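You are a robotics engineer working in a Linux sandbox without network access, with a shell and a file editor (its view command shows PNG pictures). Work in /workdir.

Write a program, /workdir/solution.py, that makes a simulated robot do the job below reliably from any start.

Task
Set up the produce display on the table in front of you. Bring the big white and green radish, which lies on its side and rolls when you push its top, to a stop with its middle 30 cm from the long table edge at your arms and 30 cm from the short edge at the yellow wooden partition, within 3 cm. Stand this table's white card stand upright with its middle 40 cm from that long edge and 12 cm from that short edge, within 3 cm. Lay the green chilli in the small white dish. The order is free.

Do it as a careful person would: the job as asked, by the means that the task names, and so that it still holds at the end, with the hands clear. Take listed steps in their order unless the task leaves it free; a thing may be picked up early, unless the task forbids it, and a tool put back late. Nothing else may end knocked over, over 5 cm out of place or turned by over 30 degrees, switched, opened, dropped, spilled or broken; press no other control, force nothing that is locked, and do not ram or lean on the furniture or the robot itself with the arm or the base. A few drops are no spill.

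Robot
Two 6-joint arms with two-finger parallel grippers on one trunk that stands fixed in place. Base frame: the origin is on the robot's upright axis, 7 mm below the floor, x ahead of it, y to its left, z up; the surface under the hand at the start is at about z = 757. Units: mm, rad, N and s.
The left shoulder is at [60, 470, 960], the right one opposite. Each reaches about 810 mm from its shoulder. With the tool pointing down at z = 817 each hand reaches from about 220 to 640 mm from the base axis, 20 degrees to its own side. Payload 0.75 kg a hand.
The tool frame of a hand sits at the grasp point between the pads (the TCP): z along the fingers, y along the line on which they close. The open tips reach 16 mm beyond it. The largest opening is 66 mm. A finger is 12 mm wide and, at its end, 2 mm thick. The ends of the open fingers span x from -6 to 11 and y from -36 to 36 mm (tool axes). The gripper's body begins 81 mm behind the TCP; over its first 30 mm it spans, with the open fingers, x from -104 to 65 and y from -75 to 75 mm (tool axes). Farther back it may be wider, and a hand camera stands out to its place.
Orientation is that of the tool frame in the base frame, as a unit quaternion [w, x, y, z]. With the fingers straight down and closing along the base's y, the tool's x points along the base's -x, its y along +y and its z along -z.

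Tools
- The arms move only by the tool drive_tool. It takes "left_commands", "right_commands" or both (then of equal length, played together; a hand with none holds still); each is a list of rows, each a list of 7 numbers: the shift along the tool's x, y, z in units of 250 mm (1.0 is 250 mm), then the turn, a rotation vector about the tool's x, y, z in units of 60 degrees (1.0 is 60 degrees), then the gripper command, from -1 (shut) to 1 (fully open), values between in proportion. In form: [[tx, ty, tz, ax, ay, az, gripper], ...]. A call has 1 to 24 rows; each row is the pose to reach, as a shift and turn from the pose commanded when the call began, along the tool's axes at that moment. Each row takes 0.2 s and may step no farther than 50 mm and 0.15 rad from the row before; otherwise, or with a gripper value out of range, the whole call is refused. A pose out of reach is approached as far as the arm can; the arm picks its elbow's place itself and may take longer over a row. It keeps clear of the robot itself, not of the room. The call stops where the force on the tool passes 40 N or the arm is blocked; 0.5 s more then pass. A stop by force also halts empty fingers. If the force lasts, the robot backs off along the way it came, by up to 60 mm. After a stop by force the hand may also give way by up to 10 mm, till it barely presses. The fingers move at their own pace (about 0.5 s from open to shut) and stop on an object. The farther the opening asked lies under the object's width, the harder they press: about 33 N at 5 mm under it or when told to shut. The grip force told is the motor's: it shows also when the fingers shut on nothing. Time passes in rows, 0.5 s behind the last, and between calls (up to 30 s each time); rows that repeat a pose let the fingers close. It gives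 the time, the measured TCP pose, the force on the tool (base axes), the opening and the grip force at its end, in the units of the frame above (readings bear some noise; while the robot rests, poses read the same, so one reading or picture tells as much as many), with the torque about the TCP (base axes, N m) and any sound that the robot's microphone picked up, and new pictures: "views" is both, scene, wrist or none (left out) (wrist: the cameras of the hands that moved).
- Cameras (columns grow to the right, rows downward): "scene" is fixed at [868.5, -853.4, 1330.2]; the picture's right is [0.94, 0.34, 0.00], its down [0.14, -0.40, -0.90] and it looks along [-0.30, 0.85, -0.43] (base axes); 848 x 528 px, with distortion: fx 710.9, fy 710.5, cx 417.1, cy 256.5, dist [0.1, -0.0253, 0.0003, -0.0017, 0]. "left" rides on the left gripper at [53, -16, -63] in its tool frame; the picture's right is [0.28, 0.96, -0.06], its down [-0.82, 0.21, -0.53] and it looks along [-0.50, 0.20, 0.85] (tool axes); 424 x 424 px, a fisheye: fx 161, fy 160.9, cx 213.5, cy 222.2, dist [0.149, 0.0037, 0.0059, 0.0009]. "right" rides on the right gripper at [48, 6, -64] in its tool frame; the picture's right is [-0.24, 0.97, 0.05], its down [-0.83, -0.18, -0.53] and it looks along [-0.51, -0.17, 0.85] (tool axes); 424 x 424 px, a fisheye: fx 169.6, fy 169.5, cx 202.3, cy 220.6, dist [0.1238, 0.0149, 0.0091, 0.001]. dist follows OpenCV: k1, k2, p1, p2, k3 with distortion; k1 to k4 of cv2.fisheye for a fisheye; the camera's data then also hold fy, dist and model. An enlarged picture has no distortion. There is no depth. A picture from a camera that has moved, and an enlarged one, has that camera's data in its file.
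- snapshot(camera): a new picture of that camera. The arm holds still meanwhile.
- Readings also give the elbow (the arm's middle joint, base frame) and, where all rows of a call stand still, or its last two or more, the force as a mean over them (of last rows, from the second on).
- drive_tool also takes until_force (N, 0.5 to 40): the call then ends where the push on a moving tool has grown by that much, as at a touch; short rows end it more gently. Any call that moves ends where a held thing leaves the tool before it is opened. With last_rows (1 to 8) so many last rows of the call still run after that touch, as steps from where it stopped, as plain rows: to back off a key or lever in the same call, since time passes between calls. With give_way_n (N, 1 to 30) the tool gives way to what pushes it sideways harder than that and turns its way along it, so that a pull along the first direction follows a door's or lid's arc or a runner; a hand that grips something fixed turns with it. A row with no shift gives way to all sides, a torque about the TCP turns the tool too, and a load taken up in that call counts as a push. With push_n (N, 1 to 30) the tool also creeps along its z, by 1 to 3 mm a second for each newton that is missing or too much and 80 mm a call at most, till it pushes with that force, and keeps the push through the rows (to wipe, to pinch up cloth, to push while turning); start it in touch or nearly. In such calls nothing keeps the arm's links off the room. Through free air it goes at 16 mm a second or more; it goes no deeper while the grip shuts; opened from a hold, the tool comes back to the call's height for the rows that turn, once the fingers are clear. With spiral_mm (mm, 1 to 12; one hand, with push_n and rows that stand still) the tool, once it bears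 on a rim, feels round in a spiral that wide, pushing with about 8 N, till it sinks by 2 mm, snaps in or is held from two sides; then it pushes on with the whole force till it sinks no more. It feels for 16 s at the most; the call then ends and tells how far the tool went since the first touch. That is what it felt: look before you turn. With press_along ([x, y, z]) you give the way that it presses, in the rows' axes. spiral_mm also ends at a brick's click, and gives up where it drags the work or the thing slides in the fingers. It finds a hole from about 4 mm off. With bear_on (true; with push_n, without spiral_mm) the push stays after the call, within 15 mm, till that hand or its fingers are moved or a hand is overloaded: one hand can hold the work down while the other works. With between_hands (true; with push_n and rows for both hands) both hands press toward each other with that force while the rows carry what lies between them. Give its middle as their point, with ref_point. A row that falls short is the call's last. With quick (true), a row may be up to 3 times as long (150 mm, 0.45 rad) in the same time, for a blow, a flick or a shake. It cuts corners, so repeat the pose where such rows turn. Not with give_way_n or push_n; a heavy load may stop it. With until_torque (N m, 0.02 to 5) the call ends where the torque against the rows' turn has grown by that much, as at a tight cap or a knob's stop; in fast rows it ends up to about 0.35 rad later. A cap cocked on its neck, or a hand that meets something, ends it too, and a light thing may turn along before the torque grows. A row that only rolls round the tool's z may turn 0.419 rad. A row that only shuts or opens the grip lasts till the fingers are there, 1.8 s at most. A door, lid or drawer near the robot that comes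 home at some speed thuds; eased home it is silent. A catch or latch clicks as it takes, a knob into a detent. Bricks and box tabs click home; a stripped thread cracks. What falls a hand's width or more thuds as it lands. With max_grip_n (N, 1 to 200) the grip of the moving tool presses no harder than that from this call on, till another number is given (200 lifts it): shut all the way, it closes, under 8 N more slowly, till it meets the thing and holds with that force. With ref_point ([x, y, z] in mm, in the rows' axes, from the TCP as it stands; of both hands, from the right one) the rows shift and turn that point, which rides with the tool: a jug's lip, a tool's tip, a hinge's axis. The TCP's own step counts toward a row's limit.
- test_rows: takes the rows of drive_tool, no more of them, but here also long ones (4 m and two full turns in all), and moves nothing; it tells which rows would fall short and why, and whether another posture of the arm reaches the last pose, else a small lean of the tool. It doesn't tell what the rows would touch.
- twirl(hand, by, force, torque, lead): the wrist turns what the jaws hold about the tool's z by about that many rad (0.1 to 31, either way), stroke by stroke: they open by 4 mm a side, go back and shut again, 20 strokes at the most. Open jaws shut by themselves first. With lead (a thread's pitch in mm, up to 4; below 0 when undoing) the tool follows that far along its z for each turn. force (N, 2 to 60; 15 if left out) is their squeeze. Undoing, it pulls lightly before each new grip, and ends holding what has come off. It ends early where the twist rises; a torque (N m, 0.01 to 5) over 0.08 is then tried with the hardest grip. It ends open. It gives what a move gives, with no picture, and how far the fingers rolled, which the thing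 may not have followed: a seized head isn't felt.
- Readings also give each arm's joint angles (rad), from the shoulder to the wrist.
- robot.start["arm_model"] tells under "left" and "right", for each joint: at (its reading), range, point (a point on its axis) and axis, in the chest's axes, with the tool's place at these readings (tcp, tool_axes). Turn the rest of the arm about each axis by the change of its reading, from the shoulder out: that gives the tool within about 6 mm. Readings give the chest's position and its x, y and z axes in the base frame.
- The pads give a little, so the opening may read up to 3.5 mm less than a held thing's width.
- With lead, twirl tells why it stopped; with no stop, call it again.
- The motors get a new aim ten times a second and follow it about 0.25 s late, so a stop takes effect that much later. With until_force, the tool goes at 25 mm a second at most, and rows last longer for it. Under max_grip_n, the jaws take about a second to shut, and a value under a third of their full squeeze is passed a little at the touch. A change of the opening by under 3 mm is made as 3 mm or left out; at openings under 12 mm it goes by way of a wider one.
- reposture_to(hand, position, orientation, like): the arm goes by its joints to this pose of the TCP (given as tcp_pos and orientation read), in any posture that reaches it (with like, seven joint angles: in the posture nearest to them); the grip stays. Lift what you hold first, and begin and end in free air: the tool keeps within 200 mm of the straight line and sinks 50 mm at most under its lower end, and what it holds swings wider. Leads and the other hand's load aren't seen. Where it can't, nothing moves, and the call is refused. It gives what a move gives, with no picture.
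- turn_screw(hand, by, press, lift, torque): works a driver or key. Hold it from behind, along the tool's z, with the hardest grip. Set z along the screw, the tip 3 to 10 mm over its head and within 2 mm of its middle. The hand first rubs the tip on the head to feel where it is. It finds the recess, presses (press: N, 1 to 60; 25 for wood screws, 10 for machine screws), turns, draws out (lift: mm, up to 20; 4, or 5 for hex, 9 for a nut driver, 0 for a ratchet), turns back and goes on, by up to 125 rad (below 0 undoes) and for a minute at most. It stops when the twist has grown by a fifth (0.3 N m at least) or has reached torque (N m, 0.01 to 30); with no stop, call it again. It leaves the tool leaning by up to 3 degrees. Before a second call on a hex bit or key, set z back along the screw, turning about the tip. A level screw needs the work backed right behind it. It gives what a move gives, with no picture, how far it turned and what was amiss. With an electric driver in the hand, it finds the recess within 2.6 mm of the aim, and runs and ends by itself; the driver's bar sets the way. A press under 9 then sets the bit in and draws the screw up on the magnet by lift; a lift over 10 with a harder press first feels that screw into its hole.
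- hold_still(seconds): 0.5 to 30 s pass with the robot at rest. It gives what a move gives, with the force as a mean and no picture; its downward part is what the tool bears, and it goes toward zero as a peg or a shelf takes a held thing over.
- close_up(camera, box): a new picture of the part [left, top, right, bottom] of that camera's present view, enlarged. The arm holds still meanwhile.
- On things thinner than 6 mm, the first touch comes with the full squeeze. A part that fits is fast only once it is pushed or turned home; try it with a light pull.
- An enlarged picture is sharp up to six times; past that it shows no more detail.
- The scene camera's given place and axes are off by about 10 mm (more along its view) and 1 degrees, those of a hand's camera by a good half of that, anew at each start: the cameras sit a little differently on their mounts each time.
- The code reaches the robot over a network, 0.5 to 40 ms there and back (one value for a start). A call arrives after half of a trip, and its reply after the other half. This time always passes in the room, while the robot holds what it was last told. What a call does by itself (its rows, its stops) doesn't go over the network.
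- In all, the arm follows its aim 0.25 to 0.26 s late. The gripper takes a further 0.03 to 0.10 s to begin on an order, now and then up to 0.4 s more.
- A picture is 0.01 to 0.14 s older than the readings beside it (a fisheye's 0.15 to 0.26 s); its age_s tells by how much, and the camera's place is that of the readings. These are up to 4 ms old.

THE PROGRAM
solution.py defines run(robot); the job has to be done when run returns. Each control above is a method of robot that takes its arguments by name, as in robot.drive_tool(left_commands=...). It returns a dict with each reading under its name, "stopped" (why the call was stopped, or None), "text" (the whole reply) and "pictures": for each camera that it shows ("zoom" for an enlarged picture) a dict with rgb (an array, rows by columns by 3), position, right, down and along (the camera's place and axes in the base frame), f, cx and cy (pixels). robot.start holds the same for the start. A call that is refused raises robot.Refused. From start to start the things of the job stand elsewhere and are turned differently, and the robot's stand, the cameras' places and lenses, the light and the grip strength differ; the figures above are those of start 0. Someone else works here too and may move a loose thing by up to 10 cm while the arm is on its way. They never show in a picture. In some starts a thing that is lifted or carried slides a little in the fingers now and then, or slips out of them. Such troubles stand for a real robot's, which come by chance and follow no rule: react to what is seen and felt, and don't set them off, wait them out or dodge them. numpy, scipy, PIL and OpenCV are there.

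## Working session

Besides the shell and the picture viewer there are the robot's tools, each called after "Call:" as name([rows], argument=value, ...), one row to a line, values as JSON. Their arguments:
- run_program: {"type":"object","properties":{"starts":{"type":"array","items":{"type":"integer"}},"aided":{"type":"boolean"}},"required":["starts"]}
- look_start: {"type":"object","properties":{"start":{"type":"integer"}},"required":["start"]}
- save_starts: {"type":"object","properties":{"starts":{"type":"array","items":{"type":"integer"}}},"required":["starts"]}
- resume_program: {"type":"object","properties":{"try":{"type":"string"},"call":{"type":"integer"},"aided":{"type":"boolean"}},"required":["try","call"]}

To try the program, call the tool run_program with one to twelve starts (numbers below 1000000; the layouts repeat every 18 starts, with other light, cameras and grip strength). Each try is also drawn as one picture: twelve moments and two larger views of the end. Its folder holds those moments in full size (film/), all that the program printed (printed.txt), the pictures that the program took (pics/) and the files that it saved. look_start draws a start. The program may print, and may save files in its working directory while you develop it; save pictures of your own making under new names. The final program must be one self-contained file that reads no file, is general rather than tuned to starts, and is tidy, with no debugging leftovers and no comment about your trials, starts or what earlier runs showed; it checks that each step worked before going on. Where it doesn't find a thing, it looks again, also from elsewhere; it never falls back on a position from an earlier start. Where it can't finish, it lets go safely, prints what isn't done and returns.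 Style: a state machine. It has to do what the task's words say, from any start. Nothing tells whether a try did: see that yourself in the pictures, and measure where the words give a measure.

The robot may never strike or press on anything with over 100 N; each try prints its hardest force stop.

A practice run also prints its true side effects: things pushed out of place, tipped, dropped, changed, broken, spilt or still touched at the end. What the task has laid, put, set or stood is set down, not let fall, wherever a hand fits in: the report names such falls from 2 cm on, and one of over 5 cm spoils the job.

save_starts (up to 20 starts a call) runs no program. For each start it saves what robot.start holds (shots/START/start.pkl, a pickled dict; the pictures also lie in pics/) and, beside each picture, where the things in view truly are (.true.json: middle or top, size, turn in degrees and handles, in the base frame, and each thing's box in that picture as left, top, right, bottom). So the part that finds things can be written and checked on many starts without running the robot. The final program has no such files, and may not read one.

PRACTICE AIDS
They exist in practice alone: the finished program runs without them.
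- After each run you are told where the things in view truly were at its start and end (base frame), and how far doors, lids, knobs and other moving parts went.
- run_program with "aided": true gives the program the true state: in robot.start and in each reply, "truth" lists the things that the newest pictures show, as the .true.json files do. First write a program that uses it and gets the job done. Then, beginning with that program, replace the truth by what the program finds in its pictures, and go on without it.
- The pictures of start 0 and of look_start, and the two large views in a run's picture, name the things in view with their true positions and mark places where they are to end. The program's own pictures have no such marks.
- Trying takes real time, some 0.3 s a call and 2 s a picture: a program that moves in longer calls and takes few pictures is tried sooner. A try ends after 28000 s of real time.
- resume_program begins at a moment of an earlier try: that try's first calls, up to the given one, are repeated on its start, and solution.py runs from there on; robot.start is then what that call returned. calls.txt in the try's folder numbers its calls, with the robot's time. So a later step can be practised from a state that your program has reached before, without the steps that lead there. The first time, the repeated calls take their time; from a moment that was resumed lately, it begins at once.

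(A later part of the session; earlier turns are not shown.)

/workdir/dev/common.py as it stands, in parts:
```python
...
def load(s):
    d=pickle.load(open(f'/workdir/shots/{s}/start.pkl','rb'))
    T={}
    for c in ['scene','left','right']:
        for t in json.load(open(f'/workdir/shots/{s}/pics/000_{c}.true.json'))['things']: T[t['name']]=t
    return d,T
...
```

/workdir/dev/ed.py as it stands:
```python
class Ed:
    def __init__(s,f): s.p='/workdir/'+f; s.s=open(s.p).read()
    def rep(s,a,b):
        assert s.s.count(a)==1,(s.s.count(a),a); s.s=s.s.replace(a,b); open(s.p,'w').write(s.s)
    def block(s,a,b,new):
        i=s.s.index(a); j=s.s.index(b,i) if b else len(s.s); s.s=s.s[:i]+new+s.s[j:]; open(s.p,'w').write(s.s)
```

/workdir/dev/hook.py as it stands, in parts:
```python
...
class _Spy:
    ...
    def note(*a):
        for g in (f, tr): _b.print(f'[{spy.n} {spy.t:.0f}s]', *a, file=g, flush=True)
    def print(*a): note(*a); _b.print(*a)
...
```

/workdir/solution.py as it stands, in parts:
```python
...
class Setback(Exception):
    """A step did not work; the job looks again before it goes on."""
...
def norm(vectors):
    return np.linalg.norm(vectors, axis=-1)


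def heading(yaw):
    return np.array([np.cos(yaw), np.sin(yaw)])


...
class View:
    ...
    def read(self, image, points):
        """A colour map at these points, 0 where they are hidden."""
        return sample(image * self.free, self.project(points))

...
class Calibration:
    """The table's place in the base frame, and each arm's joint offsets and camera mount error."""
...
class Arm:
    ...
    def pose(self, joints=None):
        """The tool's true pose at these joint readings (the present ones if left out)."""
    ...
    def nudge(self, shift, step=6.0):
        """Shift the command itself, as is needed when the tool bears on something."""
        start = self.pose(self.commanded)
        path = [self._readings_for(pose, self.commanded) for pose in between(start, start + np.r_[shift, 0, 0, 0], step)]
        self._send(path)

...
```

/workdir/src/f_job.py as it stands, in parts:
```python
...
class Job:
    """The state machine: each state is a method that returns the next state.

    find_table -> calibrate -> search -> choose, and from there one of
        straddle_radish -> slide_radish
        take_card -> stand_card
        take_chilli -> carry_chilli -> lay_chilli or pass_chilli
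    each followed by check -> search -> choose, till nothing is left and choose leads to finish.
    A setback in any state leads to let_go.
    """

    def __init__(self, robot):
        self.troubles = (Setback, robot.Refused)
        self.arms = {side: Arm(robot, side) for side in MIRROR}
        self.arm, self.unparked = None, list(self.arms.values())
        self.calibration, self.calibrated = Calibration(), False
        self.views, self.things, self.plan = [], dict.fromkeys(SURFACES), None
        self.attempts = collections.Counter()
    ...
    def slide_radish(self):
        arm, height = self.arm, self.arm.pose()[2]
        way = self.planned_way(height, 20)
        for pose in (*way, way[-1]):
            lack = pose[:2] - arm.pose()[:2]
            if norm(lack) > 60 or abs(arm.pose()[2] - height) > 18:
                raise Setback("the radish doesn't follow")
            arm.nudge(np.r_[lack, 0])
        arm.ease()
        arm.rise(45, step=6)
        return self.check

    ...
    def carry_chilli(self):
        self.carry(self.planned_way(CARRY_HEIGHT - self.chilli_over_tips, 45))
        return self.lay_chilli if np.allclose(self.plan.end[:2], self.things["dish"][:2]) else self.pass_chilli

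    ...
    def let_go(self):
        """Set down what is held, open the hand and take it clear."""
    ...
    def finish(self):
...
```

```bash
cd /workdir && sed -n '/^\[64 117s\] > straddle_radish/,/> check/p' runs/015_start20/trace.txt | cut -c1-190; echo; sed -n '/^\[27 50s\] > straddle_radish/,/> check/p' runs/015_start20/trace.txt | cut -c1-190 | tail -24;  grep -n " d\[" runs/015_start31/trace.txt | cut -c1-200 | head
```

```text
[64 117s] > straddle_radish
65 r move/_follow [  17.1 -911.1  344.7] cmd [0 0 7] Fz -9.4 w 66.1 err [ 0.4 -0.7  4.7]
66 r move/_follow [  16.9 -912.   344.9] cmd [0 1 7] Fz -9.6 w 66.1 err [ 0.2 -1.6  4.9]
67 l move/_follow [ 271.2 -290.4  248.9] cmd [ 0 -1 -3] Fz -5.8 w 66.1 err [-1.6 -0.2 -1.1]
68 l move/_follow [ 287.3 -305.2  201.2] cmd [ 0  0 -6] Fz 7.0 w 66.1 err [-0.  -1.2  3. ]
69 l look/picture [ 287.3 -305.2  201.1] cmd [ 0  0 -6] Fz 6.8 w 66.1
70 l move/_follow [ 297.6 -313.1  123.8] cmd [-2  0 -7] Fz 5.7 w 66.1 err [0.8 1.2 0.7]
71 l look/picture [ 297.8 -313.   123.4] cmd [-2  0 -6] Fz 5.7 w 66.1
72 l move/_follow [ 297.2 -313.2  102.7] cmd [-2 -2 -6] Fz 6.1 w 66.1 err [ 0.2  1.4 -0.4]
73 l move/_follow [ 296.9 -315.5   79.5] cmd [-2  0 -6] Fz 5.6 w 66.1 err [-0.2 -1.  -0.7]
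74 l touch_dow/nudge [ 297.2 -316.2   76.7] cmd [-3  0 -6] Fz 5.2 w 66.1
75 l touch_dow/nudge [ 297.2 -316.5   74.1] cmd [-3  1 -6] Fz 5.4 w 66.1
76 l touch_dow/nudge [ 297.2 -316.4   71.2] cmd [-3  0 -6] Fz 5.7 w 66.1
77 l touch_dow/nudge [ 297.3 -316.3   68.4] cmd [-3  0 -7] Fz 4.9 w 66.1
78 l touch_dow/nudge [ 297.  -316.    64.9] cmd [-2  0 -6] Fz 4.5 w 66.1
79 l touch_dow/nudge [ 297.2 -315.9   61.8] cmd [-3  0 -6] Fz 5.9 w 66.1
80 l touch_dow/nudge [ 297.8 -316.1   61. ] cmd [-3  0 -8] Fz 7.2 w 66.1
81 l touch_dow/nudge [ 298.4 -315.8   60.4] cmd [ -4   0 -11] Fz 9.8 w 66.1 r[299, -307, 35, 0, 62]
82 l touch_dow/nudge [ 299.2 -314.8   58.7] cmd [ -5  -1 -12] Fz 8.5 w 66.1
83 l touch_dow/nudge [ 299.7 -314.1   57.2] cmd [ -5  -2 -13] Fz 11.2 w 66.1
84 l straddle_/nudge [ 301.5 -314.2   51.8] cmd [ -7  -2 -16] Fz 13.2 w 66.1 r[300, -310, 35, 0, 62]
[84 145s] > slide_radish
85 l slide_rad/nudge [ 302.  -313.    50.1] cmd [ -2   8 -14] Fz 15.8 w 66.1 r[300, -310, 36, 0, 63]
86 l slide_rad/nudge [ 302.2 -311.6   50.4] cmd [  4  16 -15] Fz 13.7 w 66.1 r[300, -309, 36, -1, 63]
87 l slide_rad/ease [ 302.  -312.    50.5] cmd [0 0 0] Fz 0.7 w 66.1 r[300, -309, 35, -1, 62]
88 l move/_follow [ 298.7 -308.8   80.7] cmd [ 4 -4 21] Fz -8.1 w 66.1 err [ -3.4   3.2 -14.8] r[299, -308, 35, -1, 62]
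[88 150s] > check

34 l look/picture [ 187.5 -396.   117. ] cmd [ 1 -1 -3] Fz 0.5 w 66.1
[34 76s] FAULT blind radish [-38.6 -13.8]
35 l move/_follow [ 151.9 -413.1   93.6] cmd [ 0 -4 18] Fz 0.0 w 66.1 err [ -0.2  -0.4 -12.3]
36 l move/_follow [ 151.5 -412.6  105.6] cmd [ 0 -3 19] Fz 0.5 w 66.1 err [-0.6  0.2 -0.3]
37 l move/_follow [ 150.8 -411.2   79.4] cmd [-1 -1 -4] Fz 4.5 w 66.1 err [-1.3  1.5 -3.4]
38 l touch_dow/nudge [ 150.7 -411.2   76.3] cmd [-1 -1 -4] Fz 4.7 w 66.1
39 l touch_dow/nudge [ 150.8 -411.4   76.3] cmd [-1  0 -7] Fz 6.6 w 66.1
40 l touch_dow/nudge [ 151.1 -411.6   76.4] cmd [ -1   0 -10] Fz 13.4 w 66.1
41 l straddle_/nudge [ 152.3 -413.3   76.6] cmd [ -2   1 -18] Fz 21.6 w 66.1 r[193, -394, 41, -9, 0]
[41 83s] > slide_radish
42 l slide_rad/nudge [ 152.4 -413.1   77.2] cmd [ 13  13 -19] Fz 20.5 w 65.4
43 l slide_rad/nudge [ 196.8 -380.1   65. ] cmd [-1  2 -7] Fz 6.1 w 66.1 r[233, -381, 44, -9, 36]
44 l slide_rad/nudge [ 198.  -379.5   64.4] cmd [-1  2 -6] Fz 6.5 w 66.1 r[233, -380, 44, -9, 37]
45 l slide_rad/nudge [ 213.3 -368.1   60.8] cmd [-1  1 -3] Fz 3.0 w 66.1 r[236, -369, 35, -7, 62]
46 l slide_rad/nudge [ 224.4 -361.1   61. ] cmd [ 4  5 -3] Fz 2.3 w 66.1 r[237, -367, 35, -7, 62]
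47 l slide_rad/nudge [ 244.1 -346.2   61.9] cmd [ 4  4 -4] Fz 1.7 w 66.1 r[254, -353, 35, -9, 62]
48 l slide_rad/nudge [ 260.7 -335.4   62.4] cmd [ 3  4 -4] Fz 0.8 w 66.1 r[267, -342, 35, -9, 62]
49 l slide_rad/nudge [ 275.  -324.7   62.7] cmd [ 4  4 -4] Fz 1.6 w 66.1 r[280, -331, 35, -8, 62]
50 l slide_rad/nudge [ 290.  -314.6   63.3] cmd [ 4  6 -5] Fz 2.1 w 66.1 r[291, -319, 35, -3, 62]
51 l slide_rad/nudge [ 306.2 -303.6   63.3] cmd [ 4  7 -5] Fz 2.8 w 66.1 r[298, -307, 35, 0, 62]
52 l slide_rad/nudge [ 306.1 -303.5   63.2] cmd [ 4  8 -5] Fz 5.1 w 66.1
53 l slide_rad/ease [ 307.1 -303.4   64.8] cmd [ 0 -1  0] Fz -1.2 w 66.1
54 l move/_follow [ 308.7 -305.   113. ] cmd [ 2 -3 22] Fz -6.0 w 66.1 err [ 1.6 -1.5  3.2]
[54 101s] > check
1:1 l move/_follow [300.  198.2 340. ] cmd [ 0  2 10] Fz -9.6 w 65.9 err [  0.   -1.8 -10. ] r[166, -284, 43, 0, 0] c[410, -156, 93, 6, 0] h[95, -438, 7, 121, 0] d[112, -165, 15, 137, 0]
53:45 r slide_rad/nudge [ 176.9 -288.6   60.4] cmd [  8 -11 -26] Fz 17.2 w 66.2 r[172, -283, 43, 0, 0] d[72, -134, 15, 137, 0]
265:221 l move/_follow [  69.1 -146.    30.2] cmd [ 1  1 -5] Fz 5.9 w 13.7 err [ 0.8 -0.8  1. ] h[74, -147, 29, 100, 7] d[73, -136, 18, 138, 6]
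266:222 l lay_chill/grip [  69.4 -146.1   30.1] cmd [ 1  1 -5] Fz 4.4 w 33.7 h[74, -144, 27, 100, 14] d[72, -135, 15, 139, 0]
```

```bash
cd /workdir && grep -l follow_dish runs/01[345]*/notes.txt; python - <<'E'
exec(open('dev/ed.py').read())
e=Ed('src/f_job.py')
e.rep('''        for pose in (*way, way[-1]):
            lack = pose[:2] - arm.pose()[:2]
            if norm(lack) > 60 or abs(arm.pose()[2] - height) > 18:
                raise Setback("the radish doesn't follow")
            arm.nudge(np.r_[lack, 0])
''','''        for pose in itertools.chain(way, itertools.repeat(way[-1], 3)):
            lack = pose[:2] - arm.pose()[:2]
            if norm(lack) > 60 or abs(arm.pose()[2] - height) > 18:
                raise Setback("the radish doesn't follow")
            if norm(lack) > 3:
                arm.nudge(np.r_[lack, 0])
''')
e.rep('''        take_chilli -> carry_chilli -> lay_chilli or pass_chilli
    each followed by check -> search -> choose, till nothing is left and choose leads to finish.
    A setback in any state leads to let_go.
''','''        take_chilli -> carry_chilli -> lay_chilli, or pass_chilli for the other arm to go on
    each followed by check -> search -> choose, till nothing is left and choose leads to finish.
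    If the dish has been moved, lay_chilli leads through follow_dish back to carry_chilli.
    A setback in any state leads to let_go.
''')
E
cat > dev/fault2.py <<'E'

def _fault(note):
    """Injected failures of the finders."""
    global locate_table, find_things
    n = collections.Counter(); st = {}
    lt, ft, tr = locate_table, find_things, Calibration.trusted
    init = Job.__init__
    def init2(self, robot):
        init(self, robot); st['mode'] = int(abs(robot.start['left_tcp_pos'][0]) * 10) % 4; st['job'] = self; note('FAULT mode', st['mode'])
    Job.__init__ = init2
    def locate_table(views):
        n['lt'] += 1
        if st['mode'] == 0 and n['lt'] <= 2 or st['mode'] == 3 and n['lt'] <= 3: note('FAULT no table'); return None
        return lt(views)
    def trusted(self):
        if st['mode'] == 1 and _sys._getframe(1).f_code.co_name == 'calibrate' and not n['tr']:
            n['tr'] += 1; note('FAULT untrusted'); return False
        return tr(self)
    Calibration.trusted = trusted
    def find_things(views):
        n['ft'] += 1; t = ft(views)
        if n['ft'] in (1, 3, 4): t[('card', 'dish', 'chilli', 'radish')[st['mode']]] = None; note('FAULT unseen')
        return t
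    choose = Job.choose
    def choose2(self):
        nxt = choose(self)
        if self.plan and self.plan.name == 'chilli' and np.allclose(self.plan.end[:2], self.things['dish'][:2]) and not n['sd']:
            n['sd'] += 1; r = np.random.default_rng(int(abs(self.calibration.values[0]) * 1000))
            d = r.uniform(30, 70) * heading(r.uniform(0, 6.28))
            if self.things['dish'][0] + d[0] < 60: d[0] = -d[0]
            self.things['dish'][:2] += d; note('FAULT stale dish', d); return choose(self)
        return nxt
    choose2.__name__ = 'choose'; Job.choose = choose2
E
cat src/*.py dev/hook.py dev/fault2.py > solution.py; python - <<'E'
import pickle
for s in range(36):
    d=pickle.load(open(f'/workdir/shots/{s}/start.pkl','rb')); print(s,int(abs(d['left_tcp_pos'][0])*10)%4,end='; ')
E
```

```text
runs/014_start19/notes.txt
runs/014_start26/notes.txt
0 1; 1 1; 2 0; 3 1; 4 2; 5 3; 6 3; 7 2; 8 2; 9 1; 10 2; 11 1; 12 1; 13 3; 14 2; 15 1; 16 2; 17 2; 18 2; 19 0; 20 1; 21 1; 22 2; 23 3; 24 1; 25 1; 26 3; 27 3; 28 2; 29 2; 30 3; 31 0; 32 2; 33 1; 34 0; 35 2; 
```

Call:
run_program(starts=[2,31,0,20,8,16,5,13], aided=true)

```text
start 2: the program ran to its end; ended at 405 s after 233 calls; force stops 0; side effects: none; picture: runs/016_start2/film.png
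truly, at the start (base frame, mm): radish middle [399.0, 29.0, 793.0], turned -4.0 degrees; table two inner end top [595.0, 175.0, 752.0], turned -175.0 degrees; card stand middle [683.0, 330.0, 844.0], turned 2.0 degrees; green chilli middle [373.0, -209.0, 758.0], turned -62.0 degrees; side dish middle [319.0, 241.0, 765.0], turned -49.0 degrees
truly, at the end (base frame, mm): radish middle [503.0, 137.0, 793.0], turned -3.0 degrees; table two inner end top [595.0, 175.0, 752.0], turned -175.0 degrees; card stand middle [588.0, 324.0, 844.0], turned 2.0 degrees; green chilli middle [333.0, 241.0, 777.0], turned -1.0 degrees; side dish middle [319.0, 241.0, 765.0], turned -49.0 degrees
Setback in find_table: the left arm can't reach
Done: the radish is 3 mm from its place.
Done: the card is 1 mm from its place.
Done: the chilli is 13 mm from its place.

start 31: the program ran to its end; ended at 725 s after 375 calls; force stops 0; side effects: none; picture: runs/016_start31/film.png
truly, at the start (base frame, mm): radish middle [364.0, 3.0, 799.0], turned -6.0 degrees; table two inner end top [599.0, -3.0, 756.0], turned 174.0 degrees; card stand middle [620.0, 104.0, 849.0], turned 0.0 degrees; green chilli middle [278.0, -143.0, 763.0], turned 115.0 degrees; side dish middle [323.0, 127.0, 771.0], turned 131.0 degrees
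truly, at the end (base frame, mm): radish middle [500.0, -25.0, 799.0], turned -6.0 degrees; table two inner end top [599.0, -3.0, 756.0], turned 174.0 degrees; card stand middle [620.0, 143.0, 849.0], turned -1.0 degrees; green chilli middle [328.0, 205.0, 778.0], turned 108.0 degrees; side dish middle [329.0, 115.0, 771.0], turned 144.0 degrees
Setback in find_table: the left arm can't reach
Setback in lay_chilli: the dish or the held chilli doesn't show
Setback in take_chilli: the chilli isn't where it was
Setback in take_chilli: the chilli isn't where it was
Setback in take_chilli: the chilli isn't where it was
Setback in take_chilli: the chilli isn't where it was
Setback in take_chilli: the chilli isn't where it was
Setback in take_chilli: the chilli isn't where it was
Setback in take_chilli: the chilli isn't where it was
Setback in take_chilli: the chilli isn't where it was
Setback in take_chilli: the chilli isn't where it was
Setback in take_chilli: the chilli isn't where it was
Done: the radish is 4 mm from its place.
Done: the card is 2 mm from its place.
Not done: the chilli is 85 mm from its place.

start 0: the program ran to its end; ended at 461 s after 254 calls; force stops 0; side effects: none; picture: runs/016_start0/film.png
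truly, at the start (base frame, mm): radish middle [486.0, 0.0, 797.0], turned 0.0 degrees; table two inner end top [653.0, 70.0, 757.0], turned -180.0 degrees; card stand middle [701.0, 283.0, 849.0], turned 6.0 degrees; green chilli middle [334.0, -313.0, 763.0], turned -4.0 degrees; side dish middle [360.0, 193.0, 770.0], turned 143.0 degrees
truly, at the end (base frame, mm): radish middle [559.0, 38.0, 797.0], turned -1.0 degrees; table two inner end top [653.0, 70.0, 757.0], turned -180.0 degrees; card stand middle [661.0, 217.0, 849.0], turned 6.0 degrees; green chilli middle [376.0, 195.0, 782.0], turned -2.0 degrees; side dish middle [360.0, 194.0, 770.0], turned 143.0 degrees
Done: the radish is 3 mm from its place.
Done: the card is 4 mm from its place.
Done: the chilli is 15 mm from its place.

start 20: the program ran to its end; ended at 461 s after 261 calls; force stops 0; side effects: none; picture: runs/016_start20/film.png
truly, at the start (base frame, mm): radish middle [399.0, 29.0, 793.0], turned -4.0 degrees; table two inner end top [595.0, 175.0, 752.0], turned -175.0 degrees; card stand middle [683.0, 330.0, 844.0], turned 2.0 degrees; green chilli middle [373.0, -209.0, 758.0], turned -62.0 degrees; side dish middle [319.0, 241.0, 765.0], turned -49.0 degrees
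truly, at the end (base frame, mm): radish middle [499.0, 137.0, 793.0], turned -5.0 degrees; table two inner end top [595.0, 175.0, 752.0], turned -175.0 degrees; card stand middle [588.0, 324.0, 844.0], turned 1.0 degrees; green chilli middle [330.0, 242.0, 776.0], turned -2.0 degrees; side dish middle [319.0, 241.0, 765.0], turned -49.0 degrees
Done: the radish is 6 mm from its place.
Done: the card is 3 mm from its place.
Done: the chilli is 11 mm from its place.

start 8: the program ran to its end; ended at 402 s after 232 calls; force stops 0; side effects: none; picture: runs/016_start8/film.png
truly, at the start (base frame, mm): radish middle [469.0, -60.0, 794.0], turned 13.0 degrees; table two inner end top [659.0, 120.0, 753.0], turned 179.0 degrees; card stand middle [730.0, 257.0, 839.0], turned 5.0 degrees; green chilli middle [409.0, -220.0, 759.0], turned -132.0 degrees; side dish middle [334.0, 225.0, 766.0], turned 110.0 degrees
truly, at the end (base frame, mm): radish middle [563.0, 90.0, 794.0], turned 13.0 degrees; table two inner end top [659.0, 120.0, 753.0], turned 179.0 degrees; card stand middle [668.0, 270.0, 839.0], turned 4.0 degrees; green chilli middle [346.0, 224.0, 777.0], turned 177.0 degrees; side dish middle [334.0, 225.0, 766.0], turned 110.0 degrees
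Done: the radish is 2 mm from its place.
Done: the card is 0 mm from its place.
Done: the chilli is 18 mm from its place.

start 16: the program ran to its end; ended at 420 s after 233 calls; force stops 0; side effects: none; picture: runs/016_start16/film.png
truly, at the start (base frame, mm): radish middle [383.0, -11.0, 789.0], turned 2.0 degrees; table two inner end top [640.0, 94.0, 746.0], turned 178.0 degrees; card stand middle [759.0, 297.0, 836.0], turned 17.0 degrees; green chilli middle [325.0, -255.0, 753.0], turned -87.0 degrees; side dish middle [346.0, 137.0, 760.0], turned -36.0 degrees
truly, at the end (base frame, mm): radish middle [545.0, 66.0, 789.0], turned 1.0 degrees; table two inner end top [640.0, 94.0, 746.0], turned 178.0 degrees; card stand middle [655.0, 240.0, 836.0], turned 15.0 degrees; green chilli middle [358.0, 135.0, 772.0], turned 1.0 degrees; side dish middle [345.0, 138.0, 760.0], turned -32.0 degrees
Done: the radish is 2 mm from its place.
Done: the card is 3 mm from its place.
Done: the chilli is 12 mm from its place.

start 5: the program ran to its end; ended at 20 s after 14 calls; force stops 0; side effects: none; picture: runs/016_start5/film.png
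truly, at the start (base frame, mm): radish middle [492.0, -41.0, 799.0], turned -5.0 degrees; table two inner end top [641.0, 32.0, 754.0], turned 175.0 degrees; card stand middle [689.0, 251.0, 847.0], turned 1.0 degrees; green chilli middle [332.0, -141.0, 761.0], turned 54.0 degrees; side dish middle [332.0, 82.0, 769.0], turned 106.0 degrees; tissue box middle [672.0, -764.0, 803.0], turned 11.0 degrees; grill cover middle [600.0, -431.0, 764.0], turned 175.0 degrees
truly, at the end (base frame, mm): radish middle [492.0, -41.0, 799.0], turned -5.0 degrees; table two inner end top [641.0, 32.0, 754.0], turned 175.0 degrees; card stand middle [689.0, 251.0, 847.0], turned 1.0 degrees; green chilli middle [332.0, -141.0, 761.0], turned 54.0 degrees; side dish middle [332.0, 82.0, 769.0], turned 106.0 degrees
Setback in find_table: the left arm can't reach
Not done: the radish or its place wasn't found.
Not done: the card or its place wasn't found.
Not done: the chilli or its place wasn't found.

start 13: the program ran to its end; ended at 18 s after 14 calls; force stops 0; side effects: none; picture: runs/016_start13/film.png
truly, at the start (base frame, mm): radish middle [364.0, 3.0, 799.0], turned -6.0 degrees; table two inner end top [599.0, -3.0, 756.0], turned 174.0 degrees; card stand middle [620.0, 104.0, 849.0], turned 0.0 degrees; green chilli middle [278.0, -143.0, 763.0], turned 115.0 degrees; side dish middle [323.0, 127.0, 771.0], turned 131.0 degrees
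truly, at the end (base frame, mm): radish middle [364.0, 3.0, 799.0], turned -6.0 degrees; table two inner end top [599.0, -3.0, 756.0], turned 174.0 degrees; card stand middle [620.0, 104.0, 849.0], turned 0.0 degrees; green chilli middle [278.0, -143.0, 763.0], turned 115.0 degrees; side dish middle [323.0, 127.0, 771.0], turned 131.0 degrees
Setback in find_table: the left arm can't reach
Not done: the radish or its place wasn't found.
Not done: the card or its place wasn't found.
Not done: the chilli or its place wasn't found.
```

```bash
cd /workdir && cat runs/016_start5/trace.txt | cut -c1-150; sed -n '/FAULT stale dish/,$p' runs/016_start31/trace.txt | grep -v "touch_dow/nudge.*w 4\|lift_off" | cut -c1-200 | head -75; cat dev/show.py
```

```text
[0 0s] FAULT mode 3
1 l move/_follow [301.3 200.2 340.7] cmd [-1  0  9] Fz -7.1 w 66.1 err [ 1.3  0.2 -9.3] r[258, -351, 45, 0, 0] c[429, -43, 93, 6, 0] h[107, -464, 7, 5
2 l find_tabl/picture [301.1 199.9 341.3] cmd [-1  0  9] Fz -8.5 w 66.1
3 r move/_follow [ 298.5 -202.5  346.5] cmd [1 3 3] Fz -10.5 w 66.1 err [-1.5 -2.5 -3.5]
4 r find_tabl/picture [ 298.5 -202.5  346.5] cmd [1 3 3] Fz -9.2 w 66.1
[4 7s] FAULT no table
5 l move/_follow [329.5 331.5 401.4] cmd [-2 -1  7] Fz -9.2 w 66.1 err [-0.5  1.5  1.4]
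6 l find_tabl/picture [329.5 331.4 401.4] cmd [-2 -1  7] Fz -8.4 w 66.1
7 r move/_follow [ 332.  -324.4  395.3] cmd [-1 -4 10] Fz -7.3 w 66.1 err [ 2.   5.6 -4.7]
8 r find_tabl/picture [ 332.  -324.4  395.4] cmd [-1 -4 10] Fz -7.3 w 66.1
[8 12s] FAULT no table
[8 12s] Setback in find_table: the left arm can't reach
[8 12s] > let_go
9 l move/_follow [250.4 421.6 330.4] cmd [-2 -2  1] Fz 8.5 w 66.1 err [0.4 1.6 0.4]
10 l find_tabl/picture [250.3 421.7 330.4] cmd [-1 -2  1] Fz 7.6 w 66.1
11 r move/_follow [ 248.  -419.   332.8] cmd [-1 -2  2] Fz 8.5 w 66.1 err [-2.   1.   2.8]
12 r find_tabl/picture [ 248.  -419.   332.7] cmd [-1 -2  2] Fz 7.0 w 66.1
[12 17s] FAULT no table
13 l move/_follow [278.5 496.8 342.3] cmd [3 0 3] Fz -10.5 w 66.1 err [-1.5 -3.2  2.3]
14 r move/_follow [ 278.2 -503.9  340.2] cmd [4 0 2] Fz -6.2 w 66.1 err [-1.8 -3.9  0.2]
[14 20s] Not done: the radish or its place wasn't found.
[14 20s] Not done: the card or its place wasn't found.
[14 20s] Not done: the chilli or its place wasn't found.
[14 20s] cpu 0.365411642
[129 253s] FAULT stale dish [11.  59.1]
[129 253s] > choose
[129 253s]     chilli left cost 46 yaw -58 pitch 28 roll 0 detour 0 [0. 0.] [ 116.7 -108.9]
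[129 253s] > take_chilli
130 r move/_follow [ 126.4 -796.3  340.8] cmd [-4  2  0] Fz 8.3 w 65.9 err [ 1.4 -1.8  0.8]
131 l move/_follow [  62.7 -380.6  257.4] cmd [ 0 -3 -2] Fz -8.7 w 43.3 err [-6.  27.3  7.4]
132 l move/_follow [  65.4 -410.6  252.3] cmd [-1 -1 -1] Fz -9.2 w 43.3 err [-3.3 -2.6  2.3]
133 l move/_follow [  68.3 -413.5  128.1] cmd [ 0  2 -7] Fz 5.9 w 43.3 err [-0.3 -5.6  6.7]
134 l look/picture [  68.5 -413.4  127.8] cmd [ 0  2 -6] Fz 5.7 w 43.3
135 l move/_follow [  84.1 -433.3   54.7] cmd [ 1 -2 -1] Fz 2.9 w 43.3 err [ 0.4  1.8 -0.6]
136 l look/picture [  84.1 -433.4   54.7] cmd [ 1 -2 -1] Fz 3.8 w 43.3
137 l move/_follow [  87.7 -440.3   41.6] cmd [ 1 -2 -1] Fz 3.8 w 43.3 err [ 0.4  0.2 -0.4]
138 l move/_follow [  86.7 -440.    15.5] cmd [-1  3 -8] Fz 5.1 w 43.3 err [-0.6  0.4 -0.5]
146 l take_hold/grip [  87.  -439.9    1.4] cmd [ 0 -1  0] Fz 2.3 w 14.1 h[95, -438, 7, 120, 0]
147 l take_hold/grip [  87.  -439.9    1.4] cmd [ 0 -1  0] Fz 3.3 w 14.1
148 l move/_follow [  85.8 -437.6   20.2] cmd [ 2 -7 25] Fz -7.8 w 14.1 err [ -1.2   2.3 -16.8] h[95, -436, 26, 120, 0]
[148 287s] > carry_chilli
149 l move/_follow [  90.1 -398.8   37.5] cmd [ 2 -3 20] Fz -6.2 w 14.1 err [-0.4 -0.2  0.4] h[99, -396, 41, 120, 0]
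150 l move/_follow [  94.4 -356.4   38.6] cmd [ 2 -3 17] Fz -5.8 w 14.1 err [0.6 0.2 1.6] h[103, -354, 42, 120, 1]
151 l move/_follow [  97.1 -315.4   39.2] cmd [ 2 -2 14] Fz -5.7 w 14.1 err [ 0.  -0.6  2.2] h[104, -312, 41, 120, 2]
152 l move/_follow [ 100.9 -273.5   38.1] cmd [ 2 -1 12] Fz -5.9 w 14.1 err [ 0.6 -0.6  1. ] h[108, -271, 40, 120, 2]
153 l move/_follow [ 102.8 -231.1   37.9] cmd [ 3  0 10] Fz -5.5 w 14.1 err [-0.7 -0.2  0.9] h[109, -227, 38, 120, 4]
154 l move/_follow [ 107.3 -190.    37.8] cmd [2 1 9] Fz -7.4 w 14.1 err [ 0.5 -0.9  0.7] h[114, -185, 37, 120, 4] d[112, -164, 15, 137, 0]
155 l move/_follow [ 111.3 -147.9   38.7] cmd [1 2 7] Fz -9.2 w 14.1 err [ 1.3 -0.7  1.7] h[118, -144, 38, 120, 3]
156 l move/_follow [ 113.6 -105.9   38.7] cmd [0 2 5] Fz -7.7 w 14.1 err [ 0.3 -0.6  1.6] h[119, -101, 38, 120, 4]
[156 302s] > lay_chilli
157 l look/picture [ 113.5 -105.9   38.7] cmd [0 2 5] Fz -8.4 w 14.1
[157 303s]     {'ra': [296, -300, -1, 105], 'di': [117, -109, 1, 107], 'ca': [400, -122, 5, 103], 'ch': [91, -444, -59, 100]}
[157 303s]     true {'r': [304, -297, 43, 0, 0], 'c': [406, -118, 93, 5, 0], 'h': [119, -101, 38, 120, 4], 'd': [112, -164, 15, 137, 0]}
[157 303s] Setback in lay_chilli: the dish or the held chilli doesn't show
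[157 303s] > let_go
158 l move/_follow [ 114.  -106.5   36.1] cmd [-3  5 -7] Fz 5.8 w 14.1 err [ 0.5 -0.6  3.4] h[119, -102, 35, 120, 2] d[113, -163, 16, 137, 2]
159 l touch_dow/nudge [ 114.3 -107.1   34.1] cmd [-3  6 -8] Fz 5.0 w 14.1 h[119, -102, 34, 120, 1] d[113, -162, 18, 137, 6]
160 l touch_dow/nudge [ 114.1 -107.    30.5] cmd [-3  6 -8] Fz 6.2 w 14.1 h[119, -102, 30, 120, 0] d[113, -159, 22, 138, 14]
161 l touch_dow/nudge [ 113.8 -106.8   27.4] cmd [-3  5 -8] Fz 5.4 w 14.1 h[119, -102, 27, 120, 0] d[113, -157, 24, 139, 20]
162 l touch_dow/nudge [ 114.2 -106.8   24.6] cmd [-3  5 -8] Fz 3.8 w 14.1 h[119, -102, 24, 120, 0] d[114, -157, 26, 140, 26]
163 l touch_dow/nudge [ 114.1 -106.3   21.8] cmd [-3  5 -8] Fz 4.6 w 14.1 h[119, -102, 22, 120, 0] d[116, -155, 28, 142, 32]
164 l touch_dow/nudge [ 113.9 -106.7   18.7] cmd [-3  5 -8] Fz 5.9 w 14.1 h[119, -102, 19, 120, 2] d[117, -154, 30, 144, 38]
165 l touch_dow/nudge [ 114.  -106.6   15.4] cmd [-3  5 -8] Fz 4.2 w 14.1 h[119, -102, 16, 120, 4] d[119, -152, 32, 146, 45]
166 l touch_dow/nudge [ 114.2 -106.4   12.5] cmd [-3  5 -8] Fz 5.7 w 14.1 h[119, -102, 13, 120, 6] d[117, -152, 32, 145, 49]
167 l touch_dow/nudge [ 114.4 -107.    11.2] cmd [-4  6 -9] Fz 9.8 w 14.1 h[119, -102, 12, 120, 7]
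168 l touch_dow/nudge [ 114.7 -107.1    8.6] cmd [ -4   6 -10] Fz 8.9 w 14.1 d[118, -152, 32, 145, 49]
169 l touch_dow/nudge [ 114.7 -107.2    4.9] cmd [-4  6 -9] Fz 8.5 w 14.4 d[118, -152, 32, 146, 49]
170 l touch_dow/nudge [ 115.5 -107.8    3.2] cmd [ -5   6 -10] Fz 10.0 w 14.1 d[118, -153, 32, 145, 49]
171 l touch_dow/nudge [ 116.5 -108.4    3. ] cmd [ -6   7 -13] Fz 17.9 w 14.1 h[121, -103, 12, 120, 7] d[119, -154, 32, 145, 49]
172 l let_go/ease [ 116.4 -108.5    2.9] cmd [-2  2 -1] Fz 0.5 w 14.1 d[119, -154, 32, 146, 49]
173 l let_go/grip [ 117.  -108.4    3.2] cmd [-3  2 -2] Fz 0.4 w 43.7 h[109, -86, 22, 114, 19] d[119, -176, 15, 150, 0]
174 l move/_follow [ 113.2 -105.9   59.3] cmd [ 4 -1  9] Fz -9.8 w 44.0 err [-3.8  2.5 -3.9]
[174 318s] > check
175 l move/_follow [ 113.1 -102.9  249.3] cmd [ 2  0 10] Fz -9.8 w 65.9 err [-0.2  3.1 -0.7]
176 l move/_follow [ 129.8 -177.1  330.6] cmd [ 1 -1 -2] Fz -13.3 w 65.9 err [ 1.8 -0.   0.6]
177 l pictures/picture [ 129.9 -177.2  330.6] cmd [ 1 -1 -2] Fz -12.7 w 65.9
178 l move/_follow [264.  -39.4 292.8] cmd [-1  2 11] Fz 6.8 w 65.9 err [ 0.1  1.3 -7.2]
179 l pictures/picture [263.9 -39.4 292.7] cmd [-1  2 11] Fz 6.5 w 65.9
180 l move/_follow [ 24.9 201.5 342. ] cmd [-3  0  3] Fz 5.8 w 65.9 err [-0.4  1.   2. ]
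181 r move/_follow [ 144.7 -499.3  330.6] cmd [ 2  3 -3] Fz -12.8 w 65.9 err [-5.3  0.7  0.6]
182 r pictures/picture [ 144.6 -499.   330.4] cmd [ 2  3 -3] Fz -11.5 w 65.9
183 r move/_follow [ 271.7 -314.4  299.2] cmd [ 1  5 -3] Fz -7.0 w 65.9 err [ 1.5  0.8 -0.8]
184 r pictures/picture [ 271.8 -314.3  299.2] cmd [ 1  5 -3] Fz -7.4 w 65.9
[184 336s] > search
[184 336s]     {'ra': [296, -300, -1, 104], 'di': [112, -180, 0, 107], 'ca': [400, -123, 5, 103], 'ch': [105, -93, -62, 100]}
[184 336s]     true {'r': [304, -297, 43, 0, 0], 'c': [406, -118, 93, 5, 0], 'h': [109, -86, 22, 114, 19], 'd': [119, -176, 15, 150, 0]}
[184 336s] > choose
[184 336s]     chilli left cost 22 yaw -61 pitch 0 roll 0 detour 0 [0. 0.] [ 112.  -180.1]
[184 336s] > take_chilli
185 r move/_follow [ 123.  -795.1  339.5] cmd [-2  1  1] Fz 2.7 w 65.9 err [-1.9 -0.4 -0.5]
186 l move/_follow [103.3 -93.4 250.3] cmd [ 2 -2 -2] Fz -4.7 w 44.0 err [-1.7 -0.2  0.3]
187 l move/_follow [107.5 -98.2 136.5] cmd [-1  3 -7] Fz 6.9 w 44.0 err [ 2.5 -5.   4.5]
188 l look/picture [107.7 -98.1 136.3] cmd [-2  3 -7] Fz 7.3 w 44.0
189 l move/_follow [ 110.1 -100.3   56.7] cmd [-3  4 -6] Fz 6.5 w 44.0 err [ 0.4  0.6 -0.3]
190 l look/picture [ 110.1 -100.3   56.7] cmd [-3  4 -6] Fz 7.0 w 44.0
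[190 353s] Setback in take_chilli: the chilli isn't where it was
[190 353s] > let_go
191 l let_go/ease [ 109.8 -100.7   56.7] cmd [0 0 0] Fz -1.6 w 44.0
192 l let_go/grip [ 109.8 -100.7   56.7] cmd [0 0 0] Fz -0.5 w 44.0
exec(open('/workdir/dev/off.py').read())
run=glob.glob('/workdir/runs/'+sys.argv[1])[0]; m=sys.argv[3] if len(sys.argv)>3 else 'white'
_fo=fit_outline
def fit_outline(name,v,g,*a,**k):
    r=_fo(name,v,g,*a,**k); print(name,g*[1,1,57.3,100],r[0]*[1,1,57.3,100],round(r[1],2)); return r
A=[];B=[]
for i,name,V,things,T in finds(run):
    if str(i) in sys.argv[2].split(','):
        th=find_things(V) if name=='all' else {name:find_again(name,V[0],things)}
        if T: print('true',{n:(in_table(T,n)-[6.5,3.5,0,0])*[1,1,57.3,1] for n in th})
        print(th); A+=[draw(v,th) for v in V]; B+=[getattr(v,m)*v.free for v in V]
sheet(A+B,min(4,len(A)))
```

```bash
cd /workdir && python dev/show.py 016_start31 157,188,190 green; cp out/a.png out/a31.png; ls runs/016_start31/film
```

```text
dish [ 116.7 -108.9    1.5  107.2] [ 130.3 -116.9    1.8  107.1] 0.02
dish [  50.  -160.     0.   107.2] [  28.3 -166.1   -0.5  117. ] 0.19
dish [266.  -64.    0.  107.2] [257.8 -63.8   2.3 109.8] 0.19
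true {'dish': array([ 105.3, -167.1,  137. ,  107. ])}
{'dish': None}
true {'chilli': array([102.2, -90. , 114. ,  92. ])}
{'chilli': array([ 109.8, -100.9,   -1.1,    1. ])}
true {'chilli': array([102.2, -90. , 114. ,  92. ])}
{'chilli': None}
00_0s.png
01_23s.png
02_48s.png
03_109s.png
04_136s.png
05_171s.png
06_225s.png
07_284s.png
08_354s.png
09_496s.png
10_613s.png
11_725s.png
```

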